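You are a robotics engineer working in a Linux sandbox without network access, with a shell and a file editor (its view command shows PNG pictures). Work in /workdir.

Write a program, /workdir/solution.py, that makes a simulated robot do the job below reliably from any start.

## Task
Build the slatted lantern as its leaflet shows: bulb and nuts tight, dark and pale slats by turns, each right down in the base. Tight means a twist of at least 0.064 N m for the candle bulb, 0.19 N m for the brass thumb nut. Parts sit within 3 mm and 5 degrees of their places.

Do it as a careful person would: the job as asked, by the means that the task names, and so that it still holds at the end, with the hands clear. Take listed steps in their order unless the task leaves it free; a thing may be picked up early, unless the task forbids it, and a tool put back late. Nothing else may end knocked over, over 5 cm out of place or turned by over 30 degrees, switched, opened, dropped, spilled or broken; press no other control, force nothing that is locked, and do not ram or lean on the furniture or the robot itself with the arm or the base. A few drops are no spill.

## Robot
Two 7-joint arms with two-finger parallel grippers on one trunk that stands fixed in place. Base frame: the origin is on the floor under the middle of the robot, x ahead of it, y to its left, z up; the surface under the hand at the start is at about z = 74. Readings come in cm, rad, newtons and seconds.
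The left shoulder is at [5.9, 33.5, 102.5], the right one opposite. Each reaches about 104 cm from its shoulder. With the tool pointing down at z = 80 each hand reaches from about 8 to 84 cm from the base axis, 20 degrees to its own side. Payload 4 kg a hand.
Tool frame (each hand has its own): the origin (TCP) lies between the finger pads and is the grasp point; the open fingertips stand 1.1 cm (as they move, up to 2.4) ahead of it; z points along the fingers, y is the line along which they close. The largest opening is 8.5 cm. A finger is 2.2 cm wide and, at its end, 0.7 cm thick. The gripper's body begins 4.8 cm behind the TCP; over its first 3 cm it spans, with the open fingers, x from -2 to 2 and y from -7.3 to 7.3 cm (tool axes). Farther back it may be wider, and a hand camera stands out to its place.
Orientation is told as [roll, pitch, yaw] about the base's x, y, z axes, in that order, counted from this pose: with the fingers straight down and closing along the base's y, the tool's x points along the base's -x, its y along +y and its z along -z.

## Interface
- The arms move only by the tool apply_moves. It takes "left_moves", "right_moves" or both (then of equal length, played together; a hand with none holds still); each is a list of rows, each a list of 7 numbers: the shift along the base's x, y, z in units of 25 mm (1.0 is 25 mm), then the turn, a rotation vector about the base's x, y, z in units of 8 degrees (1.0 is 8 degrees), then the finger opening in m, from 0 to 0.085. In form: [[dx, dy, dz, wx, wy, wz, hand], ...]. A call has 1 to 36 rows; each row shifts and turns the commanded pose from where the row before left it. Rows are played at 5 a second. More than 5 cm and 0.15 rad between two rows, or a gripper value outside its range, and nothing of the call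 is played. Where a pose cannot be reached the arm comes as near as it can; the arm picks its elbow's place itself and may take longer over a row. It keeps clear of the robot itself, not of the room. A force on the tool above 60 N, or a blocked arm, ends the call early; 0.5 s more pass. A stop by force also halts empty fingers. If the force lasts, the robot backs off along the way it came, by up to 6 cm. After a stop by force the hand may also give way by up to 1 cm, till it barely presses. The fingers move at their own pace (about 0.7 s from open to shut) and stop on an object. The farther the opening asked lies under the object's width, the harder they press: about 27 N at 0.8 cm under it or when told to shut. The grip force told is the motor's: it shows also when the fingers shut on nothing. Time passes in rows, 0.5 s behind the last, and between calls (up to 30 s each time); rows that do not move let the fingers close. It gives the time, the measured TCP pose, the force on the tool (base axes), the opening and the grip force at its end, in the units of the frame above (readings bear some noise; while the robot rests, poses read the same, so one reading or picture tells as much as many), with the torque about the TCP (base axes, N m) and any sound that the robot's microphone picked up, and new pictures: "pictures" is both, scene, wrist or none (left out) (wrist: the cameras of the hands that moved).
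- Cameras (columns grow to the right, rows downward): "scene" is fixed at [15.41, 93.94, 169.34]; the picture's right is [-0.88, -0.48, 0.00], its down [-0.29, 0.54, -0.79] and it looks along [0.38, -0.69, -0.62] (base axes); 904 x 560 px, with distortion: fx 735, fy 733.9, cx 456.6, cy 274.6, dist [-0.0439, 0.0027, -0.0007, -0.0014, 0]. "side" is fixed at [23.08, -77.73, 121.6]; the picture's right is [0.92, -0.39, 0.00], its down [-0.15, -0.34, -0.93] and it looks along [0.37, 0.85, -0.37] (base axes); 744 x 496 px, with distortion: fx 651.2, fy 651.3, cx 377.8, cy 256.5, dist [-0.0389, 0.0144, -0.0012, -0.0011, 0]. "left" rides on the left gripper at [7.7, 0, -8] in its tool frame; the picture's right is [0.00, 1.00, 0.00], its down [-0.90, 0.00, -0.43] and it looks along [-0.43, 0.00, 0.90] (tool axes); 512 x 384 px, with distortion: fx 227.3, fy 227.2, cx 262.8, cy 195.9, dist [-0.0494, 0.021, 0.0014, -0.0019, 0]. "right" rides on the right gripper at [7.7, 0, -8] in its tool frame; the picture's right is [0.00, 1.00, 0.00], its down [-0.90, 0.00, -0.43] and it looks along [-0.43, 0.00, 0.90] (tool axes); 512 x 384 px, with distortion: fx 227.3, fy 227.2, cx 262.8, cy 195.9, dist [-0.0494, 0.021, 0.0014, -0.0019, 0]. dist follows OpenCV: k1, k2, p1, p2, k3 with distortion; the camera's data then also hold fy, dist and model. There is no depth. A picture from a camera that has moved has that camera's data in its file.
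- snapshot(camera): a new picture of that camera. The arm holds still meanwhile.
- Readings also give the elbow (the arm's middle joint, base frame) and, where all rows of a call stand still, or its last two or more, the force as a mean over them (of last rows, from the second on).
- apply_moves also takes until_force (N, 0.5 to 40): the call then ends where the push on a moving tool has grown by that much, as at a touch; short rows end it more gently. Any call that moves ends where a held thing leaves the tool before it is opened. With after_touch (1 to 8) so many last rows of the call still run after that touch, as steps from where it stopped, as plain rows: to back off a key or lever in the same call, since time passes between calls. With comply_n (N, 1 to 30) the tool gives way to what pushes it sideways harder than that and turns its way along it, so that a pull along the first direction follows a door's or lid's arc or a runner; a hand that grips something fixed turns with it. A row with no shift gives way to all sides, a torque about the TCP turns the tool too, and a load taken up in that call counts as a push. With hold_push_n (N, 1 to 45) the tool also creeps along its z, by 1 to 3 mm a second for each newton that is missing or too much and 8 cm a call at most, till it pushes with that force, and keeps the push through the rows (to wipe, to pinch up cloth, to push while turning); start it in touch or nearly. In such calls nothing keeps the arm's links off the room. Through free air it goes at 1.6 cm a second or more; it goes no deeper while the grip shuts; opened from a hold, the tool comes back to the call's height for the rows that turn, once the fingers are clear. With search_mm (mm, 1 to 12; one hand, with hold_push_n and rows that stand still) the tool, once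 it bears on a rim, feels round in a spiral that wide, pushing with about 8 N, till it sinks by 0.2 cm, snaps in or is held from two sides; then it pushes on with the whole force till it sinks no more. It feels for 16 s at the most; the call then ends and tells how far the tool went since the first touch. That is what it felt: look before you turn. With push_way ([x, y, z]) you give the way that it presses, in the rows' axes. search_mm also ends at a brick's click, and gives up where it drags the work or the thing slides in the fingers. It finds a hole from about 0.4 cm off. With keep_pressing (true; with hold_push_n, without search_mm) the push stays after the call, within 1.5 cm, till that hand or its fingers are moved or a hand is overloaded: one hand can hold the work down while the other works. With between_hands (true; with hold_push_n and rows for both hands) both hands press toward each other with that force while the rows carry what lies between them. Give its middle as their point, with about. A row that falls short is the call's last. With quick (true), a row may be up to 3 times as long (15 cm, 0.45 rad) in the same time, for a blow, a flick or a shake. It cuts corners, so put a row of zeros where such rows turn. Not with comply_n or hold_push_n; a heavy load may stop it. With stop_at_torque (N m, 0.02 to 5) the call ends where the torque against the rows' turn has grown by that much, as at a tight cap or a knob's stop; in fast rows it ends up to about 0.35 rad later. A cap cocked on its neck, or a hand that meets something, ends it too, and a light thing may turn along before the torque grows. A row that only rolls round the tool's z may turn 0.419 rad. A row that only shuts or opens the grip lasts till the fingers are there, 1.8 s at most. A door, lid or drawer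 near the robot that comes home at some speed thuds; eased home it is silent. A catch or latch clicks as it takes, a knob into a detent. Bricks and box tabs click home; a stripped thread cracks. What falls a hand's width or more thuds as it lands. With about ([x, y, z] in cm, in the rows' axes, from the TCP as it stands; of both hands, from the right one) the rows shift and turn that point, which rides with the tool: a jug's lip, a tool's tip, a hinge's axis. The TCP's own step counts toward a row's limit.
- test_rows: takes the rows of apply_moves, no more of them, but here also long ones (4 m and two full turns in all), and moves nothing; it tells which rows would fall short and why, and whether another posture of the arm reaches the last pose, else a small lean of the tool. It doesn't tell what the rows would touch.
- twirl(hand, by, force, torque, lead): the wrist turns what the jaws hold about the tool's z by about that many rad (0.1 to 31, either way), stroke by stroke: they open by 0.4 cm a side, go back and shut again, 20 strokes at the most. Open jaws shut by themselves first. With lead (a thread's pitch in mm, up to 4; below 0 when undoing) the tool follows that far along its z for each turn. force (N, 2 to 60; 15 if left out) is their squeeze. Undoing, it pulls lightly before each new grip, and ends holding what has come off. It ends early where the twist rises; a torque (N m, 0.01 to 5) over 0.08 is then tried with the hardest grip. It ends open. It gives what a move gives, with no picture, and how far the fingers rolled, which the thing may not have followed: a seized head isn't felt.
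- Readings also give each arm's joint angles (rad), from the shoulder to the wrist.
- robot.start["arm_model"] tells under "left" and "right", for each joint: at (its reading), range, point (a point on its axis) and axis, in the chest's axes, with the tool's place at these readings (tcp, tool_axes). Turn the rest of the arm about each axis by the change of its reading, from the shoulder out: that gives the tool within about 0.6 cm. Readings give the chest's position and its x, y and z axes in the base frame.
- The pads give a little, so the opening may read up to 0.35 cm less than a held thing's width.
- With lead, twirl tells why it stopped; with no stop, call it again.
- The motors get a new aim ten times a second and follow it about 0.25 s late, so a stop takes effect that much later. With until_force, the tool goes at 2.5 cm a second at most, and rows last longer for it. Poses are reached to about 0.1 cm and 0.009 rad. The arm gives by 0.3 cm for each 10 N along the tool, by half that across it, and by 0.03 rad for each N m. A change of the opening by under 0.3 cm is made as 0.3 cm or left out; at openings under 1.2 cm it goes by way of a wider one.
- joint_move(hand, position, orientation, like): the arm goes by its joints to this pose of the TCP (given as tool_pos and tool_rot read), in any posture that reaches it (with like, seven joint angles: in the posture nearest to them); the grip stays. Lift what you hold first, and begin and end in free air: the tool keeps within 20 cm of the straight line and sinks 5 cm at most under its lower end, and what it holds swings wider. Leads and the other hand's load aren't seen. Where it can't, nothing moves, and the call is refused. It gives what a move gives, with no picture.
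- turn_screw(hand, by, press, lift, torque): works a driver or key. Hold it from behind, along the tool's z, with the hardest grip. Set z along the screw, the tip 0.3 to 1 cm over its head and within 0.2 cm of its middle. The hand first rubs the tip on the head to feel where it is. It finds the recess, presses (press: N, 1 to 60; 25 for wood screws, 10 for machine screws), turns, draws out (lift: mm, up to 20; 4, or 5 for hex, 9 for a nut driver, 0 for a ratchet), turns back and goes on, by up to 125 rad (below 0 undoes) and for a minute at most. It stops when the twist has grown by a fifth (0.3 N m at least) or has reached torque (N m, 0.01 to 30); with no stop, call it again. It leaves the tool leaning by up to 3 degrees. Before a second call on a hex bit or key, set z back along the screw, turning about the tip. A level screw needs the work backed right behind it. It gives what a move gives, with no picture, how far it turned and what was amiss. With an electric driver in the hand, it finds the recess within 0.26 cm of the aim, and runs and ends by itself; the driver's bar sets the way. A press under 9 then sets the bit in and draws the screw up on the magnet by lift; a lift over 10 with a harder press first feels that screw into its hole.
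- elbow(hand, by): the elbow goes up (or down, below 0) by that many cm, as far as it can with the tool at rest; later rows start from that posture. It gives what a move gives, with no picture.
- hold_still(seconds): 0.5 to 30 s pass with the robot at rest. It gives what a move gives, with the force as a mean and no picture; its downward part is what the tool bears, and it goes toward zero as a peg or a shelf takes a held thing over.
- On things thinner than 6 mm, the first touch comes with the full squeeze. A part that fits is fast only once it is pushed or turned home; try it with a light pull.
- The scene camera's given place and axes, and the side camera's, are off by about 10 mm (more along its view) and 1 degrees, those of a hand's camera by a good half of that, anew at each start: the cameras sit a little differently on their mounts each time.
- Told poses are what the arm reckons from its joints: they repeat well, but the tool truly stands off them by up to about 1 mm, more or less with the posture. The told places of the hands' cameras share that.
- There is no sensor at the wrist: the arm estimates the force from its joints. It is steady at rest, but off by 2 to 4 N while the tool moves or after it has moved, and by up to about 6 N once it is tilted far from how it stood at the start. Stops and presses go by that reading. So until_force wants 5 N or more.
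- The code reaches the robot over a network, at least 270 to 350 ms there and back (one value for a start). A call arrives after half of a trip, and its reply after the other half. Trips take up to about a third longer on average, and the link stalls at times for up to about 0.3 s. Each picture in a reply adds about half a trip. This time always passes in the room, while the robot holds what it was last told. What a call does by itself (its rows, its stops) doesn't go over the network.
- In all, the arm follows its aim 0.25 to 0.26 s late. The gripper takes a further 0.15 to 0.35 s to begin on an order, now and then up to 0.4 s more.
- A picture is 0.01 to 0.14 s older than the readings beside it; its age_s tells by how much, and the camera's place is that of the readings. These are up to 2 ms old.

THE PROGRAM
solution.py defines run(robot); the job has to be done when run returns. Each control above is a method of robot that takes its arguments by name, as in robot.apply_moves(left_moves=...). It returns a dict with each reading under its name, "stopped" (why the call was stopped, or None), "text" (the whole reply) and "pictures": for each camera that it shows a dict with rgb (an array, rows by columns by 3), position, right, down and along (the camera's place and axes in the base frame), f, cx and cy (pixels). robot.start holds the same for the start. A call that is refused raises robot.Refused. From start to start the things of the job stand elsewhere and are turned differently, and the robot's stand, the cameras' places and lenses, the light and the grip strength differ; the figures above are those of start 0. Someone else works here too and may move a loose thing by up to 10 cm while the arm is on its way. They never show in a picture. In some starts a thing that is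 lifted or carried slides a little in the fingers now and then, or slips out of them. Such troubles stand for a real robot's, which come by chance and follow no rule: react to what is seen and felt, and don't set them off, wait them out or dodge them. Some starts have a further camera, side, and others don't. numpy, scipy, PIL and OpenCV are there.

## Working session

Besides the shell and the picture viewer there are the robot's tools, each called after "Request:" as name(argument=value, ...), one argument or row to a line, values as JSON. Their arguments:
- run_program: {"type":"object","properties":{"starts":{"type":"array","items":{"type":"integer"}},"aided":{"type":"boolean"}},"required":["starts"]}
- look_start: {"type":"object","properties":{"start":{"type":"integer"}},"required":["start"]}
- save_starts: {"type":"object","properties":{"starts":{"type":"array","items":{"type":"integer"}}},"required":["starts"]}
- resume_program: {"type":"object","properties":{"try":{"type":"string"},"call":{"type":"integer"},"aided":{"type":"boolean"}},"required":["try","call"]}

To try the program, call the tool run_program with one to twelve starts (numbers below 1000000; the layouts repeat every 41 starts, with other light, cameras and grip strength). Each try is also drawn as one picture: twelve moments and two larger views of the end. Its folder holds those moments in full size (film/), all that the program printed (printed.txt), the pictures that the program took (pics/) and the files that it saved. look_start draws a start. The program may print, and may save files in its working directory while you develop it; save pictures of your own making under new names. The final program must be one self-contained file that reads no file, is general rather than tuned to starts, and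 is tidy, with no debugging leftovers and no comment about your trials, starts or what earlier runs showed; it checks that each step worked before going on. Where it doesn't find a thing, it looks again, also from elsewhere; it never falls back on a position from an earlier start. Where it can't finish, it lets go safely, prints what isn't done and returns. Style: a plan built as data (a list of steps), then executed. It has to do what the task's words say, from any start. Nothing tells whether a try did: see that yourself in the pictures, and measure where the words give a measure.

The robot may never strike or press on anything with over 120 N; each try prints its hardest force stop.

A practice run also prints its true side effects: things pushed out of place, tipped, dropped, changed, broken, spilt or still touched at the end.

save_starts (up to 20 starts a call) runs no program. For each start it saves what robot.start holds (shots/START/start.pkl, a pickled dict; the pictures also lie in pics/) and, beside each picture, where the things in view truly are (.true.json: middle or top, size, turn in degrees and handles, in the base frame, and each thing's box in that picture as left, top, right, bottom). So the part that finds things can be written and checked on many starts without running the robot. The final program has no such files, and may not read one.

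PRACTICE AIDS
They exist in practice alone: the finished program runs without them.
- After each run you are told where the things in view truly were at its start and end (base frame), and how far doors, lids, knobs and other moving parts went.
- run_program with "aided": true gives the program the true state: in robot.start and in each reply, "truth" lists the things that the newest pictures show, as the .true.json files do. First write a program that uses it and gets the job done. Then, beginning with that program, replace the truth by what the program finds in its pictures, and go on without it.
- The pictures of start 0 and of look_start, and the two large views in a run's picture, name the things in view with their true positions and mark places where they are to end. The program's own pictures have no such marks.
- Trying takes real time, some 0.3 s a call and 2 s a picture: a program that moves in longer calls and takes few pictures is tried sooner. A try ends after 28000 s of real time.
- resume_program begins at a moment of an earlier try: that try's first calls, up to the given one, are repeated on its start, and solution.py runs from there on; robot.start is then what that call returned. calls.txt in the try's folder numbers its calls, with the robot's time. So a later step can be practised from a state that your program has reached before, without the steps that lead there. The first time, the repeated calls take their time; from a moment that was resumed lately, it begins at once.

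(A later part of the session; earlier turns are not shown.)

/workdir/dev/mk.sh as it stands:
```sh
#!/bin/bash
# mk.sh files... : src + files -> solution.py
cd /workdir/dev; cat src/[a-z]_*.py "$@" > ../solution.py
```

```bash
cd /workdir/dev; cat src/h_steps.py; cat dbg.py inject.py
```

```text
# ----------------------------------------------------------------------------------------------
# Taking, placing and tightening
# ----------------------------------------------------------------------------------------------

SQUEEZE = 0.9                               # how far under a part's width the fingers are sent
NUT_TWIST, BULB_TWIST = 0.23, 0.1           # N m; a margin above what counts as tight
NUT_PITCH, NUT_SQUEEZE = 0.08, 26.0         # with this squeeze the pads slip on a nut before its thread is harmed
HOME = {NUT: 0.18, SLEEVE: 0.7, DARK_SLAT: 0.7, PALE_SLAT: 0.7}     # from this high a part settles by itself
RESTING_SLACK = (0.15, 0.15, 0.03, 0.01, 0.01, 0.01)
BULB_TRAVEL, NUT_TRAVEL = 0.9, 0.46         # from the thread's start to tight


@dataclass
class Seat:
    """Where a kind of part is to rest."""
    kind: Kind
    place: np.ndarray                       # in the lantern's frame
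    gate: float                             # the height above it at which the part is lined up
    guide: Kind = None                      # what it goes into, where that has some play

    def goal(self, bench):
        place = bench.lantern @ self.place
        guide = min(bench.all(self.guide), key=lambda part: length(part.middle() - place[:3, 3]), default=None)
        if guide is None:
            return place
        mouth = np.array([*place[:2, 3], guide.middle()[2]])
        shift = (carry(guide.place @ inverse(guide.seat), mouth) - mouth) * (1, 1, 0)
        if guide.kind is FRAME:
            return turned(place, np.cross(Z, shift) / FRAME_TOP, carry(place, 1.5 * Z))
        return shifted(place, shift)

    def occupant(self, bench):
        foot = self.goal(bench)[:3, 3]
        return next((part for part in bench.all(self.kind) if length(part.place[:3, 3] - foot) < 1.2 and tilt(part.place) < 15 * DEG), None)


def come_down(arm, path, level):
    """Follows a column from the hand's height down to a level."""
    arm.go([p for p in path[::-1] if level - 0.01 < p[2, 3] < arm.tool[2, 3] + 0.5])


def reach_in(arm, tool, name):
    """The last few centimetres of an open hand's way, ready to stop at a touch."""
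    if arm.nudge(tool, 1.0, until_force=12):
        raise Trouble(f"the {arm.side} hand met something at the {name}")
    if np.abs(arm.tool[:3, 3] - tool[:3, 3]).max() > 0.1:
        arm.nudge(tool)


def close_in(cell, arm, held, tool, opening):
    """Brings the open hand down round a loose part, and keeps an eye on the part on the way."""
    part, rise = held.part, rise_needed(tool, cell.bench.ceiling())
    near = tool[2, 3] + rise_needed(tool, carry(part.place, part.kind.skin())[:, 2].max() + 0.8)
    arm.grip = opening
    cell.travel(arm, column(arm, tool, 2.0, rise))
    for _ in range(2 if arm.tool[2, 3] > near + 6 else 1):
        body = cell.sight(part, [arm], RESTING_SLACK, None, grid(1.5, 1.5, 0, 0.15), grid(0, 0, 18 * DEG * (tilt(part.place) > 0.5), 6 * DEG))
        if body.seen > 0.3 and not body.is_there():
            raise Trouble(f"the {part.kind.name} is not where it was")
        tool = twin(part.kind, part.place, tool @ held.offset) @ inverse(held.offset)
        come_down(arm, column(arm, tool, 2.0, rise), near)
    reach_in(arm, tool, part.kind.name)


def take_hold(arm, held):
    """Shuts the fingers on a part."""
    part = held.part
    arm.set_grip(held.width - SQUEEZE)
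    if not arm.grips_something(held.width):
        raise Trouble(f"the {arm.side} hand did not get hold of the {part.kind.name}")
    offset = inverse(arm.tool) @ twin(part.kind, part.place, arm.tool @ held.offset)
    arm.held = replace(held, offset=pose((offset[0, 3], held.offset[1, 3], offset[2, 3]), held.offset[:3, :3]))


def let_go(arm):
    if arm.squeeze > 3:
        arm.set_grip(arm.opening + RELEASE_PLAY)
    arm.held = None


def pick(cell, transfer):
    arm, held = transfer.arm, transfer.held
    close_in(cell, arm, held, transfer.pick, transfer.opening)
    take_hold(arm, held)
    arm.go(column(arm, arm.tool, draw_out(cell.bench, held.part), rise_needed(arm.tool, cell.bench.ceiling(), arm.held))[1:])


def hand_over(cell, choice, interim):
    """Passes the held part to the other hand, which takes it with one of some grips; tells whether there was a way."""
    giver = cell.carrier()
    taker, part = cell.other(giver), giver.held.part
    for _ in range(3):
        meeting = best_handover(giver, taker, cell.bench, choice)
        if meeting is None:
            return False
        given, taken, held = meeting
        cell.travel(giver, [given])
        if cell.sight_held(giver, both=False) < 0.7:
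            break
    taker.grip, leaving = held.width + RELEASE_PLAY, taker
    cell.move(taker, taken @ pose(-APPROACH * Z))
    try:
        for distance in 4.0, 2.5:
            cell.sight_held(giver)
            taken = twin(part.kind, part.place, taken @ held.offset) @ inverse(held.offset)
            taker.go([taken @ pose(-distance * Z)])
        reach_in(taker, taken, part.kind.name)
        take_hold(taker, replace(held, interim=interim))
        leaving = giver
    finally:
        let_go(leaving)
        leaving.go([leaving.tool @ pose(-APPROACH * Z)])
    cell.park(giver)
    return True


def regrip(cell, seat):
    """Gets the held part a step nearer to a grip with which it can go into its seat."""
    part, taker = cell.carrier().held.part, cell.other(cell.carrier())
    final = placing_grips(taker, cell.bench, part, seat.goal(cell.bench), seat.gate)
    if part.kind is NUT or not (hand_over(cell, final, False) or hand_over(cell, grips(part.kind, (90, -90, 180)), True)):
        put_away(cell)
        raise Trouble(f"the {part.kind.name} could not be put in its place as it was held")


def steer(arm, goal):
    """Brings the held part's foot over a pose, and its axes onto it, by the arm's readings."""
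    kind = arm.held.part.kind
    least = max(0.35 * DEG, 0.06 / np.ptp(kind.skin(), axis=0).max())
    for count in range(5):
        place = arm.load()
        swing = turn_vector(twin(kind, goal, place)[:3, :3] @ place[:3, :3].T)
        swing *= (np.abs(swing) > least) & (count < 2)
        if not swing.any() and (np.abs(goal[:3, 3] - place[:3, 3]) < (0.06, 0.06, 0.2)).all():
            return
        why = arm.nudge(pose(goal[:3, 3], turn(swing) @ place[:3, :3]) @ inverse(arm.held.offset))
        if why:
            raise Trouble(f"the {arm.side} arm stopped: {why}")


def lower(arm, goal, force):
    """Lowers the held part till it bears, gently at first; tells how far it is short of a pose."""
    way = goal[:3, 2] if tilt(goal) < 3 * DEG else Z
    depth = arm.load()[2, 3] - goal[2, 3] + 0.3
    steps = np.concatenate([np.arange(0.25, min(depth, 1.2), 0.25), np.arange(1.5, depth, 0.55), [depth]])
    arm.follow([shifted(arm.aim, -step * way) for step in steps], until_force=force)
    if not arm.grips_something(arm.held.width):
        raise Trouble(f"the {arm.held.part.kind.name} slipped out of the {arm.side} hand")
    return arm.load()[2, 3] - goal[2, 3]


def above(goal, height):
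    return shifted(goal, height * (goal[:3, 2] if tilt(goal) < 3 * DEG else Z))


def bring_over(cell, seat):
    """Carries the held part to the gate above its seat, and tells in which hand."""
    bench = cell.bench
    for _ in range(7):
        arm = cell.carrier()
        held = arm.held
        tool = None if held.interim else best_column(arm, bench, held, seat.goal(bench), seat.gate, held.width + RELEASE_PLAY, leeway=0.13)[1]
        if tool is None:
            regrip(cell, seat)
            continue
        path = column(arm, tool, seat.gate, rise_needed(tool, bench.ceiling(), held))
        cell.travel(arm, path)
        if cell.sight_held(arm, both=False) < 0.6:
            low = [p for p in path if p[2, 3] - tool[2, 3] < seat.gate + 0.01]
            cell.watch(arm, low, held)
            come_down(arm, path, low[-1][2, 3])
            return arm
    raise Trouble(f"the {seat.kind.name} does not sit still in the hand")


def insert(cell, arm, seat):
    """Lines the held part up by sight and lowers it till it is home; where it catches, it is eased and tried again."""
    bench = cell.bench
    for _ in range(3):
        cell.sight_held(arm)
        goal = above(seat.goal(bench), seat.gate)
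        miss = length(goal[:2, 3] - arm.load()[:2, 3])
        steer(arm, goal)
        if miss < 0.3:
            break
    asides, searches = [(0, 0), (0.12, 0), (-0.12, 0), (0, 0.12), (0, -0.12), (0, 0)], 0
    for count in range(9):
        lower(arm, seat.goal(bench), 11 if count else 8)
        cell.sight_held(arm)
        short = arm.load()[2, 3] - seat.goal(bench)[2, 3]
        if short < HOME.get(seat.kind, 0.35):
            return
        entered = short < seat.gate - 0.8 and seat.kind not in SLATS
        if searches < min(3, 1 + count // 2 if entered else (count + 1) // 2) and not (seat.kind in SLATS and short > 3):
            searches += 1
            arm.follow([], rest=2, hold_push_n=10, search_mm=4, push_way=[0, 0, -1])
            arm.aim = arm.tool.copy()
        elif asides:
            steer(arm, shifted(above(seat.goal(bench), min(short + 0.6, seat.gate)), (*asides.pop(0), 0)))
    raise Trouble(f"the {seat.kind.name} does not go into its place")


def withdraw(cell, arm):
    """Lets go of what the hand holds, and rises."""
    let_go(arm)
    arm.go(column(arm, arm.tool, 2.0, rise_needed(arm.tool, cell.bench.ceiling()))[1:])


def settled(part, goal):
    """Tells whether a part rests at a pose, and if so takes it as fitted there."""
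    goal = twin(part.kind, goal, part.place)
    near = length(part.middle() - carry(goal, part.kind.height / 2 * Z)) < 0.28 and gap_between(goal, part.place)[1] < 4.5 * DEG
    part.seat = goal if near else None
    return near


def confirm(cell, part, goal):
    """Looks whether a part rests at a pose."""
    part.place, part.seat = twin(part.kind, goal, part.place), None
    body = cell.sight(part, cell.arms, (0.15, 0.15, 0.3, 0.02, 0.02, 0.02), None, grid(0, 0, 2.0, 0.1))
    if not (body.is_there() and settled(part, goal)):
        raise Trouble(f"the {part.kind.name} is not seen in its place")


def free_spots(bench, part):
    """The roomiest spots on the mat, one on each side of the base."""
    spots = grid(9, 26, 0, 1.0) + (*bench.lantern[:2, 3], bench.floor + 1) - 4 * X
    room = openness(bench, spots, part)
    return [spots[np.argmax(np.where(side * (spots[:, 1] - bench.lantern[1, 3]) > 0, room, -9))] * (1, 1, 0) for side in (-1, 1)]


def stopovers(bench, part):
    """Seats at which a part may be set down to be taken anew, the upright ones first."""
    kind = part.kind
    if kind is BULB:
        places = [(holder.place @ pose(0.3 * Z), HOLDER) for holder in bench.all(HOLDER)]
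    elif kind in SLATS:
        places = [(rack.place @ slot, RACK) for rack in bench.all(RACK) for slot in RACK_SLOTS]
    else:
        places = []
    for tilts in ((0,),) * (not places) + ((98 if kind is BULB else 90,),):
        poses = list(resting_poses(kind, bench.floor, tilts))
        places += [(shifted(place, spot), None) for spot in free_spots(bench, part) for place in poses[::len(poses) // 8 + 1]]
    others = [other for other in bench.parts if other is not part]
    return [Seat(kind, inverse(bench.lantern) @ place, 4.0 if guide else 1.5, guide)
            for place, guide in places if not collides(Part(kind, place), others)]


def set_down(cell, seat):
    arm = bring_over(cell, seat)
    insert(cell, arm, seat)
    withdraw(cell, arm)


def put_away(cell, _=None):
    """Sets down what a hand holds."""
    arm = cell.carrier()
    if arm:
        arm.held.interim, opening = False, arm.held.width + RELEASE_PLAY
        for stop in stopovers(cell.bench, arm.held.part):
            if best_column(arm, cell.bench, arm.held, stop.goal(cell.bench), stop.gate, opening)[1] is not None:
                return set_down(cell, stop)
        raise Trouble(f"there is no place to set the {arm.held.part.kind.name} down")


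def fetch(cell, seat):
    """Takes up a loose part for a seat; one that has gone astray comes first."""
    bench, goal = cell.bench, seat.goal(cell.bench)
    for _ in range(4):
        parts = bench.loose(seat.kind)
        if not parts:
            raise Trouble(f"no {seat.kind.name} is in sight")
        astray = [part for part in parts if bench.surrounds(part) or tilt(part.place) > 10 * DEG and part.kind is not NUT]
        for group in [[part] for part in astray] + [parts] * (len(parts) > len(astray)):
            transfer = best_transfer(cell.arms, bench, group, goal, seat.gate, grips(seat.kind))
            if transfer is None and seat.kind is not NUT:
                handicaps = {arm: 0 if placing_grips(cell.other(arm), bench, group[0], goal, seat.gate) else 1 for arm in cell.arms}
                transfer = best_pick(handicaps, bench, group[0])
            if transfer:
                return pick(cell, transfer)
        if not (seat.kind is NUT and restage(cell, parts[0])):
            shove(cell, parts[0])
    raise Trouble(f"no {seat.kind.name} can be taken to its place")


def restage(cell, part):
    """Sets a part upright on the mat, or else on its side; tells whether there was a way."""
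    bench = cell.bench
    for stop in stopovers(bench, part):
        transfer = best_transfer(cell.arms, bench, [part], stop.goal(bench), stop.gate, makeshift_grips(part.kind))
        if transfer:
            pick(cell, transfer)
            set_down(cell, stop)
            return True
    return False


def shove(cell, part):
    """Pushes a part that no grip gets at into the open, and looks where it came to lie."""
    poke = best_shove(cell.arms, cell.bench, part)
    if poke is None:
        raise Trouble(f"the {part.kind.name} cannot be taken as it lies")
    arm, arm.grip, path = poke
    way_down = column(arm, path[0], 1.0, rise_needed(path[0], cell.bench.ceiling()))
    cell.travel(arm, path[::6] + way_down)
    come_down(arm, way_down, cell.bench.floor + 7)
    reach_in(arm, path[0], part.kind.name)
    arm.follow(path[1:], until_force=9)
    arm.go([shifted(arm.tool, -0.5 * unit((path[-1] - path[0])[:3, 3]))])
    arm.go(column(arm, arm.tool, 1.0, rise_needed(arm.tool, cell.bench.ceiling()))[1:])
    cell.survey()


def mount(cell, seat):
    """Puts a part into its seat. The bulb stays in the hand, to be screwed in."""
    if not cell.carrier():
        part = seat.occupant(cell.bench)
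        if part and settled(part, seat.goal(cell.bench)):
            return
        fetch(cell, seat)
    arm = bring_over(cell, seat)
    part = arm.held.part
    insert(cell, arm, seat)
    if seat.kind is not BULB:
        withdraw(cell, arm)
        confirm(cell, part, seat.goal(cell.bench))


def screw_bulb(cell, seat):
    bench, hold = cell.bench, BULB.holds[0]
    arm, bulb = cell.carrier(), bench.all(BULB)[0]
    held = Hold(bulb, inverse(grip_pose(BULB, hold, 0)), hold[2])
    if arm is None or angle_between(arm.tool[:3, 2], -Z) > 3 * DEG or length(arm.tool[:2, 3] - bench.lantern[:2, 3]) > 0.25:
        if arm:
            withdraw(cell, arm)
        options = [(*best_column(arm, bench, held, seat.goal(bench), 2.0, hold[2] + 1.8), arm) for arm in cell.arms]
        _, tool, arm = min(options, key=lambda option: option[0])
        if tool is None:
            raise Trouble("the bulb is out of reach")
        close_in(cell, arm, held, tool, hold[2] + 1.8)
    arm.held, firm = None, False
    for _ in range(5):
        arm.read(cell.robot.twirl(hand=arm.side, by=24, force=15, torque=BULB_TWIST, lead=2.8))
        firm = "torque asked for" in arm.reply["text"] and arm.reply["fingers rolled"] < 1.0
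        if firm:
            break
    arm.aim, arm.grip = arm.tool.copy(), arm.opening
    withdraw(cell, arm)
    confirm(cell, bulb, above(seat.goal(bench), -BULB_TRAVEL))
    if not firm:
        raise Trouble("the bulb does not get tight")


def screw_nut(cell, seat):
    """Runs a nut down stroke by stroke till the pads ride over its corners, and then measures its twist."""
    bench, width = cell.bench, NUT.holds[0][2]
    nut, goal = seat.occupant(bench), above(seat.goal(bench), -NUT_TRAVEL)
    if nut is None:
        mount(cell, seat)
        nut = seat.occupant(bench)
    seen, nut.place = nut.place, above(goal, 0.2)
    arm, stroke = best_stroke(cell.arms, bench, nut)
    nut.place = seen
    if arm is None:
        raise Trouble("the nut is out of reach")
    arm.grip = width + RELEASE_PLAY
    path = column(arm, stroke[0], 2.0, rise_needed(stroke[0], bench.ceiling()))
    cell.travel(arm, path + stroke[::2] + path[-1:])
    come_down(arm, path, stroke[0][2, 3] + 2.0)
    reach_in(arm, stroke[0], NUT.name)
    stroke = [shifted(p, arm.aim[:3, 3] - stroke[0][:3, 3] - NUT_PITCH * k / 24 * Z) for k, p in enumerate(stroke)]
    span, bite = (len(stroke) - 1) / 24, SQUEEZE
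    free_turns = (seen[2, 3] - goal[2, 3] - 0.15) / NUT_PITCH

    def turn_back():
        at = np.argmin([gap_between(p, arm.tool)[1] for p in stroke])
        arm.grip = width + RELEASE_PLAY
        arm.follow([arm.aim] + stroke[at::-1], quick=True)

    for turns in np.arange(span, 13, span):
        arm.grip, widths = width - bite, []
        for leg in [stroke] if turns < free_turns else [stroke[:-2], stroke[-2:-1], stroke[-1:]]:
            why = arm.follow(leg, quick=True)
            widths.append(arm.opening)
            if why:
                break
        if not arm.grips_something(width):
            raise Trouble("the nut is not between the fingers")
        bite = np.clip(bite * math.sqrt(NUT_SQUEEZE / max(arm.squeeze, 1)), 0.5, 1.3)
        turn_back()
        if why or np.ptp(widths) > 0.06:
            if is_tight(arm, nut, stroke, width - bite):
                withdraw(cell, arm)
                return confirm(cell, nut, goal)
            turn_back()
    raise Trouble("the nut does not get tight")


def is_tight(arm, nut, stroke, grip):
    """Turns a nut on in small steps and lets go after each; the drop in the felt twist is what the nut bore."""
    def twist():
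        return (arm.torque + np.cross((arm.tool[:3, 3] - nut.middle()) / 100, arm.force))[2]

    for tool in [p for a, b in zip(stroke[:3], stroke[1:]) for p in line(a, b, 1, 8 * DEG)]:
        arm.grip = grip
        arm.follow([arm.aim, tool])
        borne = twist()
        arm.set_grip(NUT.holds[0][2] + RELEASE_PLAY)
        if borne - twist() > NUT_TWIST:
            return True
    return False


# ---- development harness ----
import sys, time, pickle, traceback, io
np.set_printoptions(precision=2, suppress=True, linewidth=220)
RESUME = globals().get('RESUME')          # (folder, step number)
STOP_AT = globals().get('STOP_AT', 99)
def desc(T):
    s, y = swing_and_yaw(T[:3, :3]); return f'{T[:3,3].round(2)} yaw {y/DEG:.0f} lean {length(s)/DEG:.0f}'
def pdesc(T):
    return f'{T[:3,3].round(2)} ax {(np.arcsin(np.clip(T[:2,2],-1,1))/DEG).round(1)} tilt {tilt(T)/DEG:.1f} hd {heading(T)/DEG:.1f}'
def extra(rep):
    return ' | '.join(l for l in rep['text'].split('\n') if l and not l.startswith(('left_', 'right_', 'time', 'chest', 'left joints', 'right joints', 'picture')))
class Proxy:
    def __init__(s, robot, n=0):
        s.r = robot; s.n = n; s.start = robot.start; s.Refused = robot.Refused; s.t = robot.start.get('time', 0); s.f = open('moves.txt', 'w', buffering=1); s.pics = 0; s.truth = None; s.truths = []
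    def __getattr__(s, name):
        fn = getattr(s.r, name)
        def call(**kw):
            s.n += 1; rep = fn(**kw); s.t = rep.get('time', s.t)
            if rep.get('truth'): s.truth = rep['truth']
            if name == 'snapshot': s.truths = (s.truths + [rep.get('truth')])[-14:]
            if name == 'snapshot':
                s.pics += 1; print(s.n, 'snap', kw['camera'], s.pics, file=s.f); return rep
            sides = [x for x in ('left', 'right') if kw.get(x + '_moves') or kw.get('hand') == x] or ['left', 'right']
            for x in sides:
                T = pose(rep[x + '_tool_pos'], Rotation.from_euler('xyz', rep[x + '_tool_rot']).as_matrix() @ DOWN)
                print(s.n, f't={s.t}', name, x[0], len(kw.get(x + '_moves') or ()), {k: v for k, v in kw.items() if 'moves' not in k} or '', desc(T), 'f', rep[x + '_contact_force'], 'tq', rep[x + '_torque'],
                      'op', rep[x + '_opening'], 'sq', rep[x + '_finger_force'], 'q', np.array(rep[x + '_joint angles']), extra(rep)[:260], file=s.f)
            if name == 'twirl': print('    twirl', s.n, extra(rep), [k for k in rep if not k.startswith(('left', 'right'))])
            if 'sound' in rep['text'] or 'thud' in rep['text'] or 'crack' in rep['text']: print('    SOUND', s.n, extra(rep)[:200])
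            return rep
        return call
KINDS_ = {k.name: k for k in [*KIT, BASE, RACK, HOLDER, FINGERS]}
class Pk(pickle.Pickler):
    def persistent_id(s, o):
        return ('kind', o.name) if isinstance(o, Kind) else ('robot', 0) if isinstance(o, Proxy) else None
    def reducer_override(s, o):
        if type(o) in (Cell, Arm, Bench, Part, Hold, Solid):
            return dict, ([('__cls', type(o).__name__)],), None, None, iter([(k, v) for k, v in o.__dict__.items() if k != 'reply'])
        return NotImplemented
def load_cell(f, robot):
    class U(pickle.Unpickler):
        def persistent_load(s, p): return KINDS_[p[1]] if p[0] == 'kind' else robot
    seen = {}
    def mk(o):
        if isinstance(o, dict) and '__cls' in o:
            if id(o) not in seen:
                c = globals()[o['__cls']]; x = seen[id(o)] = c.__new__(c)
                x.__dict__.update({k: mk(v) for k, v in o.items() if k != '__cls'})
            return seen[id(o)]
        return type(o)(mk(v) for v in o) if type(o) in (list, tuple) else o
    raw = U(open(f, 'rb')).load()
    return mk(raw)
def wrapf(name, post=None, pre=None, owner=None):
    old = getattr(owner, name) if owner else globals()[name]
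    def new(*a, **k):
        st = pre(*a, **k) if pre else None
        t0 = time.process_time(); r = old(*a, **k)
        if post: post(r, st, time.process_time() - t0, *a, **k)
        return r
    setattr(owner, name, new) if owner else globals().__setitem__(name, new)
SIGHTS = [0]
def pre_sight(cell, part, arms, *a, **k):
    SIGHTS[0] += 1
    Pk(open(f'sight_{cell.robot.n:03d}.pkl', 'wb')).dump(dict(cell=cell, part=part, arms=[x.side for x in arms], args=a, kw=k, pic=cell.robot.pics))
    return part.place.copy()
def post_sight(body, was, dt, cell, part, arms, *a, **k):
    d = part.place[:3, 3] - was[:3, 3]
    print(f'    sight {cell.robot.n} {"".join(x.side[0] for x in arms)} {part.kind.name}: {pdesc(part.place)} moved {d} {gap_between(was, part.place)[1]/DEG:.1f}deg merit {body.merit():.2f} agr {body.agreement:.2f} seen {body.seen:.2f} cpu {dt:.1f}',
          *[f'| {g.kind.name} off {(g.place[:3,3]-g.seat[:3,3])} {wrap(heading(g.place)-heading(g.seat))/DEG:.1f}' for g in cell.bench.fitted(FRAME, COLLAR) if g is not part and len(arms) > 1 and (g.kind is FRAME) == (part.kind in (NUT, *SLATS))])
wrapf('sight', post_sight, pre_sight, Cell)
def post_survey(r, st, dt, cell, *a):
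    print(f'    survey cpu {dt:.0f} lantern {pdesc(cell.bench.lantern)}')
    for p in cell.bench.parts + cell.bench.fixtures[1:]:
        if (p.seat is None or p.kind is HOLDER) and (p.kind not in (SLEEVE, *SLATS) or cell.surveys > 1): print(f'      {p.kind.name} {pdesc(p.place)} {p.merit:.2f}')
def pre_stock(bench, views, hints=()):
    P = CELL[0].robot; Pk(open(f'stock_{P.n:04d}.pkl', 'wb')).dump(dict(cell=CELL[0], hints=list(hints), pic=P.pics, places=[v.place for v in views], screens=[v.screens for v in views], truths=P.truths, dropped=DROPPED[:]))
CELL = [None]; DROPPED = []
wrapf('survey', post_survey, lambda cell, *a: CELL.__setitem__(0, cell), Cell)
wrapf('take_stock', None, pre_stock)
wrapf('pick', None, lambda cell, tr: print('    pick', cell.robot.n, tr.arm.side, desc(tr.pick), 'held', desc(inverse(tr.held.offset)), 'open', tr.opening, 'cost %.2f' % tr.cost))
wrapf('lower', lambda r, st, dt, arm, goal, force: print(f'    lower {arm.robot.n} short {r:.2f} miss {(arm.load()[:2,3]-goal[:2,3])} f {arm.force} op {arm.opening} {"TOUCH" if arm.reply["stopped"] else ""}'))
wrapf('steer', lambda r, n, dt, arm, goal: print(f'    steer {arm.robot.n} x{arm.robot.n-n} miss {arm.load()[:3,3]-goal[:3,3]} ax {(arm.load()[:2,2]-goal[:2,2])/DEG} tool {desc(arm.tool)}'), lambda arm, goal: arm.robot.n)
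wrapf('is_tight', lambda r, n, dt, arm, *a: print(f'    is_tight {n}-{arm.robot.n} ->', r), lambda arm, *a: arm.robot.n)
wrapf('best_handover', lambda r, st, dt, g, t, b, c: print('    meet', g.robot.n, g.side, len(c), r and f'{desc(r[0])} | take {desc(r[1])} | grip {desc(inverse(r[2].offset))} {r[2].width}', f'cpu {dt:.1f}'))
wrapf('best_shove', lambda r, st, dt, *a: print('    shove', r and (r[0].side, r[1], desc(r[2][0]), (r[2][-1] - r[2][0])[:3, 3]), f'cpu {dt:.1f}'))
wrapf('best_stroke', lambda r, st, dt, *a: print('    stroke', r[0] and r[0].side, len(r[1]) - 1, r[1] and desc(r[1][0]), f'cpu {dt:.1f}'))
wrapf('watch', lambda r, st, dt, cell, worker, *a: print('    watch', cell.robot.n, desc(cell.other(worker).tool), f'cpu {dt:.1f}'), None, Cell)
wrapf('recover', None, lambda cell, seat: print('  RECOVER', cell.robot.n))
_carry_out = carry_out
def carry_out(cell, step):
    n = cell.number = getattr(cell, 'number', -1) + 1
    if n >= STOP_AT: raise SystemExit
    Pk(open(f'state_{n:02d}.pkl', 'wb')).dump(cell)
    print(f'STEP {n} call {cell.robot.n} t={cell.robot.t} real {time.time()-T0:.0f}: {step.title}')
    return _carry_out(cell, step)
_run, _Cell, _make_plan = run, Cell, make_plan
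def run(robot):
    global T0, Cell, make_plan
    T0 = time.time(); out = sys.stdout; sys.stdout = open('log.txt', 'w', buffering=1); p = Proxy(robot)
    if RESUME:
        cell = load_cell(f'/workdir/runs/{RESUME[0]}/state_{RESUME[1]:02d}.pkl', p); cell.number = RESUME[1] - 1; p.n = RESUME[2]
        for a in cell.arms: a.reply = robot.start
        Cell = lambda r: cell; make_plan = lambda: _make_plan()[RESUME[1]:]
    try: _run(p)
    except SystemExit: print('stopped early')
    except Exception: traceback.print_exc(file=sys.stdout)
    print(f'END call {p.n} t={p.t} real {time.time()-T0:.0f} pics {p.pics}')
    sys.stdout.close(); sys.stdout = out
    L = open('log.txt').read().split('\n')
    print('\n'.join(l[:160] for l in L if l and not l.startswith((' ', 'STEP')))[-1200:])

# ---- practice drops ----
import random
RND = random.Random(); BUDGET = [None]
DROP = globals().get('DROP', lambda kind: False); EARLY = globals().get('EARLY', 0.5)
def post_hold(r, st, dt, arm, held):
    if not RND.__dict__.get('seeded'): RND.seed(int(abs(arm.robot.start['left_tool_pos'][0] * 1e4 + arm.robot.start['right_tool_pos'][2] * 1e2))); RND.seeded = True
    BUDGET[0] = (RND.uniform(4, 8) if RND.random() < EARLY else RND.uniform(8, 55 if held.part.kind in SLATS else 42)) if DROP(held.part.kind) else None
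wrapf('take_hold', post_hold)
_go = Arm.go
def go(arm, path, **o):
    if arm.held and BUDGET[0] is not None and path:
        last, out = arm.tool, []
        for p in [q for a, b in zip([arm.tool] + path, path) for q in line(a, b, 1.0)]:
            BUDGET[0] -= length(p[:3, 3] - last[:3, 3]); last = p
            if BUDGET[0] < 0:
                kick = np.array([RND.gauss(0, 1), RND.gauss(0, 1), 0]) * 0.25 / max(arm.held.part.kind.height, 6)
                _go(arm, out[1::2] + [turned(p, kick, p[:3, 3])]); BUDGET[0] = None
                part = arm.held.part; DROPPED.append((part.kind.name, arm.load())); print('  DROP', arm.robot.n, part.kind.name, pdesc(arm.load()))
                arm.set_grip(arm.opening + 1.5); arm.robot.hold_still(seconds=1.0)
                arm.set_grip(arm.held.width - SQUEEZE)
                raise Trouble(f'the {part.kind.name} was dropped')
            out.append(p)
    return _go(arm, path, **o)
Arm.go = go
_let_go = let_go
def let_go(arm):
    if not any(a.held for a in CELL[0].arms if a is not arm): BUDGET[0] = None
    _let_go(arm)
```

```bash
cd /workdir/dev; export OMP_NUM_THREADS=1; cat stub.py | head -80; ./mk.sh dbg.py; (timeout 560 python stub.py 0 6 > /tmp/s1.txt 2>&1 &) ; timeout 560 python stub.py 62 43 > /tmp/s2.txt 2>&1; sleep 5; tail -n 60 /tmp/s1.txt /tmp/s2.txt | cut -c1-220
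```

```text
# kinematic dry run of the plan on saved surveys
exec(open("off.py").read())
import types,copy
class Refused(Exception): pass
class Fake:
    Refused=Refused
    def __init__(s,start):
        s.start=start; s.t=0; s.calls=0; s.pics=0; s.strokes=0
    def bind(s,cell):
        s.cell=cell; s.T={a.side:a.tool.copy() for a in cell.arms}; s.op={a.side:8.5 for a in cell.arms}; s.sq={a.side:0 for a in cell.arms}; s.q={a.side:a.joints[6] for a in cell.arms}
    def reply(s,stopped=None,text=''):
        r={'stopped':stopped,'text':text,'time':s.t,'fingers rolled':0.1}; s.calls+=1; s.t+=0.85
        for a in s.cell.arms:
            T=s.T[a.side]; j=np.zeros(7); j[6]=min(s.q[a.side],3.05)
            for k,v in dict(tool_pos=T[:3,3],tool_rot=Rotation.from_matrix(T[:3,:3]@DOWN).as_euler('xyz'),contact_force=[0,0,0],torque=[0,0,0],opening=s.op[a.side],finger_force=s.sq[a.side],elbow=a.elbow_for(T)).items(): r[f'{a.side}_{k}']=v
            r[f'{a.side}_joint angles']=j
        return r
    def apply_moves(s,left_moves=None,right_moves=None,**o):
        for a,rows in zip(s.cell.arms,(left_moves,right_moves)):
            if rows is None: continue
            assert 1<=len(rows)<=36
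            for r in rows:
                T=s.T[a.side]; d=np.array(r[:3])*2.5; w=np.array(r[3:6])*8*DEG
                rolls=length(d)<0.01 and length(np.cross(w,T[:3,2]))<1e-4
                assert length(d)<=5.001 and length(w)<=(0.45 if 'quick' in o else 0.1501),(d,w)
                T=s.T[a.side]=pose(T[:3,3]+d,turn(w)@T[:3,:3]); s.t+=max(0.2,length(w)/1.1,length(d)/2.5 if 'until_force' in o else 0)/(2 if left_moves and right_moves else 1)
                s.q[a.side]+=wrap(a.wrist_joints(T)[1]-s.q[a.side])
                if a.stretch(T)>73.3 or not -3.1<s.q[a.side]<3.55: print('   !! reach',a.side,desc(T),round(a.stretch(T),1),round(s.q[a.side],2))
                g=r[6]*100
                if length(d)+length(w)==0 and g<s.op[a.side]-0.3 and not s.sq[a.side]: s.op[a.side]=g+SQUEEZE if g>0 else 0.5; s.sq[a.side]=20; s.t+=1
                elif not s.sq[a.side] or g>s.op[a.side]: s.op[a.side]=g; s.sq[a.side]=0
                b=s.cell.other(a)
                if s.cell.bench and not MEET[0] and rb(a,[T],b,s.T[b.side])<0.5: print('   !! arms close',a.side,desc(T),desc(s.T[b.side]))
        if 'quick' in o and (left_moves or right_moves)[0][6]<0.024:
            s.strokes+=sum(length(np.array(r[3:6]))*8*DEG for r in (left_moves or right_moves))
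            s.op['left' if left_moves else 'right']=2.4
            if s.strokes>36: s.strokes=0; return s.reply('torque')
        return s.reply()
    def hold_still(s,seconds): s.t+=seconds; return s.reply()
    def twirl(s,hand,**o): s.t+=90; s.sq[hand]=0; s.op[hand]=4.3; return s.reply('x','torque asked for')
rb=room_between
def sight(self,part,arms,*a,**k):
    self.robot.pics+=len(arms); self.robot.t+=0.5*len(arms)
    if self.carrier() and part is self.carrier().held.part and len(arms)>1 and VERB: print('      sight',[desc(a.tool) for a in arms])
    return types.SimpleNamespace(merit=lambda:0.8,seen=1,is_there=lambda:True)
Cell.sight=sight
is_tight=lambda *a:True
VERB=False
KINDS.update({k.name:k for k in (NUT,RACK,HOLDER,BASE)})
def bench_of(run):
    tb=truth_bench(truth_of_run(run)); lan,parts=pickle.load(open(f'cache/{run}.pkl','rb'))
    b=Bench(lan[2,3]-2.4,lan,tb.mat.at(pose((0,0,lan[2,3]-77.6)))); (near,right,_),(far,left,_)=b.mat.extent()
    b.surroundings=[box((near - 4.5, far + 30), (right - 3, left + 3), (0, b.floor - MAT_THICKNESS)),bar((far + 3.3, 0, b.floor - 1.5), (far + 18.3, 0, b.floor + 26), 1, 70)]
    for n,p in parts:
        k=KINDS[n]
        if k in KIT: b.parts.append(Part(k,p)); b.surroundings+=[s.at(p) for s in k.stand]
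        else: b.fixtures.append(Part(k,p,seat=p))
    return b
_pick=pick
def pick(cell,tr):
    print('    pick',tr.arm.side,desc(tr.pick),'held',desc(inverse(tr.held.offset)),'open',tr.opening,'cost %.2f'%tr.cost); _pick(cell,tr)
_ins=insert
def insert(cell,arm,seat):
    _ins(cell,arm,seat); print('    put ',desc(arm.tool),'| watch',desc(cell.other(arm).tool))
    arm.held.part.place=seat.goal(cell.bench)
MEET=[0]
_ho=hand_over
def hand_over(cell,choice,interim):
    MEET[0]=1; t=time.time(); r=_ho(cell,choice,interim); MEET[0]=0; print('    handover',r,len(choice),'cpu %.1f'%(time.time()-t)); return r
_bh=best_handover
def best_handover(g,t,b,c):
    r=_bh(g,t,b,c)
    if r: print('    meet',g.side,desc(r[0]),'| take',desc(r[1]),'| grip',desc(inverse(r[2].offset)),r[2].width)
    return r
_bs=best_stroke
def best_stroke(*a):
    arm,st=_bs(*a); print('    stroke',arm and arm.side,len(st)-1,st and desc(st[0])); return arm,st
_bsh=best_shove
def best_shove(arms,b,part):
    t=time.time(); arm,op,path=_bsh(arms,b,part) or (None,None,None); print('cpu',time.time()-t); print('    shove',arm and (arm.side,desc(path[0]),(path[-1]-path[0])[:3,3]))
==> /tmp/s1.txt <==
    put  [60.9 -4.8 90.1] yaw -0 lean 20 | watch [ 63.9 -14.5  98.7] yaw 105 lean 35
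      cpu 0.9 sim 48
  frame onto the rods
    pick left [66.9 33.  78.1] yaw 90 lean 0 held [0.  5.8 1.8] yaw 0 lean 0 open 5.3 cost 0.20
    put  [61.4  1.  92. ] yaw 90 lean 0 | watch [ 51.9   1.  104.6] yaw 0 lean 35
      cpu 1.1 sim 40
  nut onto the far left rod
    pick left [56.8 13.8 77.8] yaw 0 lean 15 held [-0.4  0.   2.7] yaw 0 lean 15 open 4.2 cost 0.20
    put  [72.5  6.8 94.3] yaw -0 lean 15 | watch [ 69.   -7.9 105.4] yaw 75 lean 35
      cpu 1.0 sim 40
  screw the far left nut tight
    stroke left 9 [72.5  6.4 94.4] yaw -135 lean 20
      cpu 0.7 sim 141
  nut onto the far right rod
    pick right [54.6 -5.7 77.8] yaw 0 lean 20 held [-0.6  0.   2.8] yaw 0 lean 20 open 4.2 cost 0.24
    put  [72.4 -4.7 94.4] yaw -15 lean 20 | watch [ 69.    9.8 105.4] yaw -75 lean 35
      cpu 1.4 sim 50
  screw the far right nut tight
    stroke right 9 [72.9 -5.6 94.4] yaw -90 lean 25
      cpu 0.5 sim 138
  nut onto the near left rod
    pick right [ 71.7 -21.8  77.8] yaw -135 lean 5 held [-0.1  0.   2.7] yaw 0 lean 5 open 4.2 cost 1.23
    put  [61.2  6.7 94.4] yaw 30 lean 5 | watch [ 46.1   6.8 105.4] yaw 0 lean 35
      cpu 1.5 sim 41
  screw the near left nut tight
    stroke left 21 [61.3  6.8 94.4] yaw -60 lean 0
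      cpu 0.5 sim 114
  nut onto the near right rod
    pick right [47.5 16.5 76.3] yaw 18 lean 61 held [1.1 0.  2.9] yaw 0 lean 30 open 4.2 cost 2.04
    put  [ 72.1 -15.1  77.7] yaw -90 lean 30 | watch [ 60.7 -14.   92.4] yaw 0 lean 20
    pick right [ 71.8 -14.   77.8] yaw 0 lean 10 held [-0.3  0.   2.7] yaw 0 lean 10 open 4.2 cost 0.55
    put  [61.  -4.8 94.3] yaw -15 lean 10 | watch [ 46.6  -0.9 105.4] yaw -15 lean 35
      cpu 4.0 sim 83
  screw the near right nut tight
    stroke left 21 [61.3 -4.8 94.4] yaw -75 lean 0
      cpu 0.7 sim 114
  dark slat into the far side
    pick left [ 54.6 -21.3  93.4] yaw 0 lean 67 held [-1.4  0.  17.9] yaw 0 lean 67 open 2.3 cost 3.29
    put  [72.9  0.4 93.5] yaw -90 lean 67 | watch [ 61.9  -3.9 105.4] yaw 15 lean 20
      cpu 0.6 sim 50
  dark slat into the left side
    pick right [ 63.8 -31.3  94.7] yaw 0 lean 35 held [-1.2  0.  19.2] yaw 0 lean 35 open 2.3 cost 1.38
    put  [67.8  6.8 94.9] yaw 0 lean 35 | watch [69.  16.7 99. ] yaw -90 lean 35
      cpu 0.9 sim 46
  dark slat into the right side
    pick right [ 55.1 -31.3  94.9] yaw 0 lean 25 held [-0.9  0.  19.4] yaw 0 lean 25 open 2.3 cost 0.91
    put  [64.3 -4.8 95.1] yaw 0 lean 25 | watch [65.2  5.1 99. ] yaw -90 lean 35
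      cpu 0.5 sim 31
  dark slat into the near side
    pick right [ 64.4 -36.3  94.2] yaw -0 lean 25 held [-0.6  0.  18.7] yaw 0 lean 25 open 2.3 cost 1.62
    put  [61.3  2.2 94.3] yaw 90 lean 25 | watch [51.7  5.4 99. ] yaw -15 lean 35
      cpu 0.7 sim 47
  pale slat into the far side
    pick right [ 63.7 -21.6  93.3] yaw -1 lean 63 held [-1.3  0.  18. ] yaw 0 lean 63 open 2.3 cost 2.73
    put  [72.9  1.5 93.6] yaw 90 lean 63 | watch [62.9  2.9 99. ] yaw -0 lean 35
      cpu 0.7 sim 48
  pale slat into the left side
    pick right [ 64.2 -26.3  94.1] yaw 1 lean 35 held [-0.9  0.  18.5] yaw 0 lean 35 open 2.3 cost 1.36
    put  [64.3  6.8 94.2] yaw 0 lean 35 | watch [67.8 16.4 99. ] yaw -105 lean 35
      cpu 0.7 sim 48

==> /tmp/s2.txt <==
    stroke left 6 [72.4  1.8 94.5] yaw -165 lean 15
      cpu 0.6 sim 167
  nut onto the far right rod
    pick right [ 55.6 -16.7  77.9] yaw 0 lean 15 held [-0.4  0.   2.7] yaw 0 lean 15 open 4.2 cost 0.20
    put  [72.4 -9.5 94.4] yaw -15 lean 15 | watch [ 68.9   5.  105.5] yaw -75 lean 35
      cpu 1.3 sim 47
  screw the far right nut tight
    stroke right 9 [ 72.8 -10.1  94.5] yaw -90 lean 15
      cpu 0.5 sim 137
  nut onto the near left rod
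    pick right [ 71.  -22.8  77.9] yaw 165 lean 5 held [-0.1  0.   2.7] yaw 0 lean 5 open 4.2 cost 0.50
    put  [61.1  2.  94.5] yaw -15 lean 5 | watch [ 46.5  -2.  105.5] yaw 15 lean 35
      cpu 1.7 sim 43
  screw the near left nut tight
    stroke left 21 [61.2  1.9 94.5] yaw -60 lean 0
      cpu 0.8 sim 115
  nut onto the near right rod
    pick right [47.7 17.5 76.7] yaw -0 lean 46 held [1.5 0.  2.6] yaw 0 lean 45 open 4.2 cost 2.62
    put  [ 70.5 -18.8  77.5] yaw 180 lean 45 | watch [ 45.  44. 103.] yaw 30 lean 0
    pick right [ 72.  -18.8  77.9] yaw 135 lean 0 held [0.  0.  2.7] yaw 0 lean 0 open 4.2 cost 0.43
    put  [61.2 -9.7 94.5] yaw -30 lean 0 | watch [ 46.   -9.7 105.5] yaw 0 lean 35
      cpu 3.9 sim 75
  screw the near right nut tight
    stroke right 21 [61.2 -9.7 94.5] yaw 30 lean 0
      cpu 0.4 sim 103
  dark slat into the far side
    pick right [ 63.2 -36.1  94.1] yaw 1 lean 59 held [-1.8  0.  18.6] yaw 0 lean 59 open 2.3 cost 3.17
    put  [72.8 -7.6 94.4] yaw 90 lean 59 | watch [62.9 -5.7 99.1] yaw 0 lean 35
      cpu 0.7 sim 41
  dark slat into the left side
    pick right [ 54.8 -26.1  94.9] yaw 1 lean 35 held [-1.2  0.  19.2] yaw 0 lean 35 open 2.3 cost 1.11
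    put  [67.7  2.  95. ] yaw 0 lean 35 | watch [68.9 11.9 99.1] yaw -90 lean 35
      cpu 1.1 sim 50
  dark slat into the right side
    pick right [ 55.7 -36.1  94.3] yaw 1 lean 15 held [-0.4  0.  18.8] yaw 0 lean 15 open 2.3 cost 0.75
    put  [64.7 -9.6 94.6] yaw 0 lean 15 | watch [65.1  0.3 99.1] yaw -90 lean 35
      cpu 0.5 sim 31
  dark slat into the near side
    pick right [ 64.1 -41.1  94.9] yaw 1 lean 25 held [-0.9  0.  19.4] yaw 0 lean 25 open 2.3 cost 1.38
    put  [61.2 -2.8 95.2] yaw 90 lean 25 | watch [51.6  0.6 99.1] yaw -15 lean 35
      cpu 0.8 sim 47
  pale slat into the far side
    pick right [ 63.7 -26.1  93.6] yaw 1 lean 63 held [-1.3  0.  18. ] yaw 0 lean 63 open 2.3 cost 2.30
    put  [72.8 -3.3 93.8] yaw 90 lean 63 | watch [62.9 -1.9 99.1] yaw -0 lean 35
      cpu 0.7 sim 48
  pale slat into the left side
    pick right [ 64.5 -31.6  94.2] yaw 0 lean 25 held [-0.6  0.  18.7] yaw 0 lean 25 open 2.3 cost 0.94
    put  [64.5  2.  94.4] yaw 0 lean 25 | watch [67.7 11.6 99.1] yaw -105 lean 35
      cpu 0.8 sim 48
  pale slat into the right side
    pick right [ 55.2 -31.6  94.2] yaw -0 lean 26 held [-0.6  0.  18.7] yaw 0 lean 25 open 2.3 cost 1.01
    put  [68.3 -9.6 94.5] yaw 0 lean 25 | watch [67.7 11.6 99.1] yaw -105 lean 35
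      cpu 0.6 sim 29
  pale slat into the near side
    pick right [ 55.7 -41.1  94.3] yaw 0 lean 15 held [-0.4  0.  18.8] yaw 0 lean 15 open 2.3 cost 1.31
    put  [61.2 -6.1 94.6] yaw 90 lean 15 | watch [51.6 -8.3 99.1] yaw 15 lean 35
      cpu 1.0 sim 47
  hands clear
      cpu 0.4 sim 12
TOTAL 1462 423 187
```

```bash
cd /workdir/dev; sleep 20; grep -n -i -E "!!|TOTAL|Trouble|Error|Traceback|shove|meet" /tmp/s1.txt /tmp/s2.txt | cut -c1-200; grep -n -B1 -A7 "nut onto the near right" /tmp/s1.txt /tmp/s2.txt | cut -c1-170
```

```text
/tmp/s1.txt:8:    meet right [ 50.   -4.5 105.1] yaw 90 lean 50 | take [ 50.    1.8 107.3] yaw -90 lean 55 | grip [0.  0.  6.5] yaw 0 lean 0 3.45
/tmp/s1.txt:102:TOTAL 1527 424 192
/tmp/s1.txt:202:TOTAL 1497 414 187
/tmp/s2.txt:8:    meet right [ 50.   -3.8 104.4] yaw 90 lean 50 | take [ 50.    1.4 107.7] yaw -90 lean 40 | grip [0.  0.  6.5] yaw 0 lean 0 3.45
/tmp/s2.txt:100:TOTAL 1467 424 185
/tmp/s2.txt:104:   !! reach right [ 51.7 -33.9 102.6] yaw 6 lean 2 55.2 -3.38
/tmp/s2.txt:105:   !! reach right [ 52.8 -33.  102.3] yaw 12 lean 4 56.1 -3.26
/tmp/s2.txt:106:   !! reach right [ 54.  -32.1 102. ] yaw 18 lean 6 57.1 -3.14
/tmp/s2.txt:203:TOTAL 1462 423 187
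/tmp/s1.txt-58-      cpu 0.5 sim 108
/tmp/s1.txt:59:  nut onto the near right rod
/tmp/s1.txt-60-    pick right [47.4 15.3 76.3] yaw -3 lean 61 held [1.1 0.  2.9] yaw 0 lean 30 open 4.2 cost 1.84
/tmp/s1.txt-61-    put  [ 72.  -15.   77.8] yaw -90 lean 30 | watch [ 60.6 -13.9  92.5] yaw 0 lean 20
/tmp/s1.txt-62-    pick right [ 71.8 -13.9  77.8] yaw 0 lean 10 held [-0.3  0.   2.7] yaw 0 lean 10 open 4.2 cost 0.55
/tmp/s1.txt-63-    put  [61.  -4.7 94.4] yaw -15 lean 10 | watch [ 46.6  -0.8 105.5] yaw -15 lean 35
/tmp/s1.txt-64-      cpu 4.0 sim 80
/tmp/s1.txt-65-  screw the near right nut tight
/tmp/s1.txt-66-    stroke left 21 [61.2 -4.7 94.5] yaw -75 lean 0
--
/tmp/s1.txt-158-      cpu 0.5 sim 114
/tmp/s1.txt:159:  nut onto the near right rod
/tmp/s1.txt-160-    pick right [47.5 16.5 76.3] yaw 18 lean 61 held [1.1 0.  2.9] yaw 0 lean 30 open 4.2 cost 2.04
/tmp/s1.txt-161-    put  [ 72.1 -15.1  77.7] yaw -90 lean 30 | watch [ 60.7 -14.   92.4] yaw 0 lean 20
/tmp/s1.txt-162-    pick right [ 71.8 -14.   77.8] yaw 0 lean 10 held [-0.3  0.   2.7] yaw 0 lean 10 open 4.2 cost 0.55
/tmp/s1.txt-163-    put  [61.  -4.8 94.3] yaw -15 lean 10 | watch [ 46.6  -0.9 105.4] yaw -15 lean 35
/tmp/s1.txt-164-      cpu 4.0 sim 83
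/tmp/s1.txt-165-  screw the near right nut tight
/tmp/s1.txt-166-    stroke left 21 [61.3 -4.8 94.4] yaw -75 lean 0
--
/tmp/s2.txt-58-      cpu 0.5 sim 109
/tmp/s2.txt:59:  nut onto the near right rod
/tmp/s2.txt-60-    pick left [47.6 17.3 76.4] yaw 71 lean 4 held [0.  0.  2.7] yaw 0 lean 0 open 4.2 cost 1.39
/tmp/s2.txt-61-    put  [61.1  0.1 94.5] yaw 30 lean 0 | watch [ 46.    0.1 105.6] yaw 0 lean 35
/tmp/s2.txt-62-      cpu 1.4 sim 38
/tmp/s2.txt-63-  screw the near right nut tight
/tmp/s2.txt-64-    stroke left 21 [61.1  0.1 94.5] yaw -75 lean 0
/tmp/s2.txt-65-      cpu 0.4 sim 108
/tmp/s2.txt-66-  dark slat into the far side
--
/tmp/s2.txt-159-      cpu 0.8 sim 115
/tmp/s2.txt:160:  nut onto the near right rod
/tmp/s2.txt-161-    pick right [47.7 17.5 76.7] yaw -0 lean 46 held [1.5 0.  2.6] yaw 0 lean 45 open 4.2 cost 2.62
/tmp/s2.txt-162-    put  [ 70.5 -18.8  77.5] yaw 180 lean 45 | watch [ 45.  44. 103.] yaw 30 lean 0
/tmp/s2.txt-163-    pick right [ 72.  -18.8  77.9] yaw 135 lean 0 held [0.  0.  2.7] yaw 0 lean 0 open 4.2 cost 0.43
/tmp/s2.txt-164-    put  [61.2 -9.7 94.5] yaw -30 lean 0 | watch [ 46.   -9.7 105.5] yaw 0 lean 35
/tmp/s2.txt-165-      cpu 3.9 sim 75
/tmp/s2.txt-166-  screw the near right nut tight
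/tmp/s2.txt-167-    stroke right 21 [61.2 -9.7 94.5] yaw 30 lean 0
```

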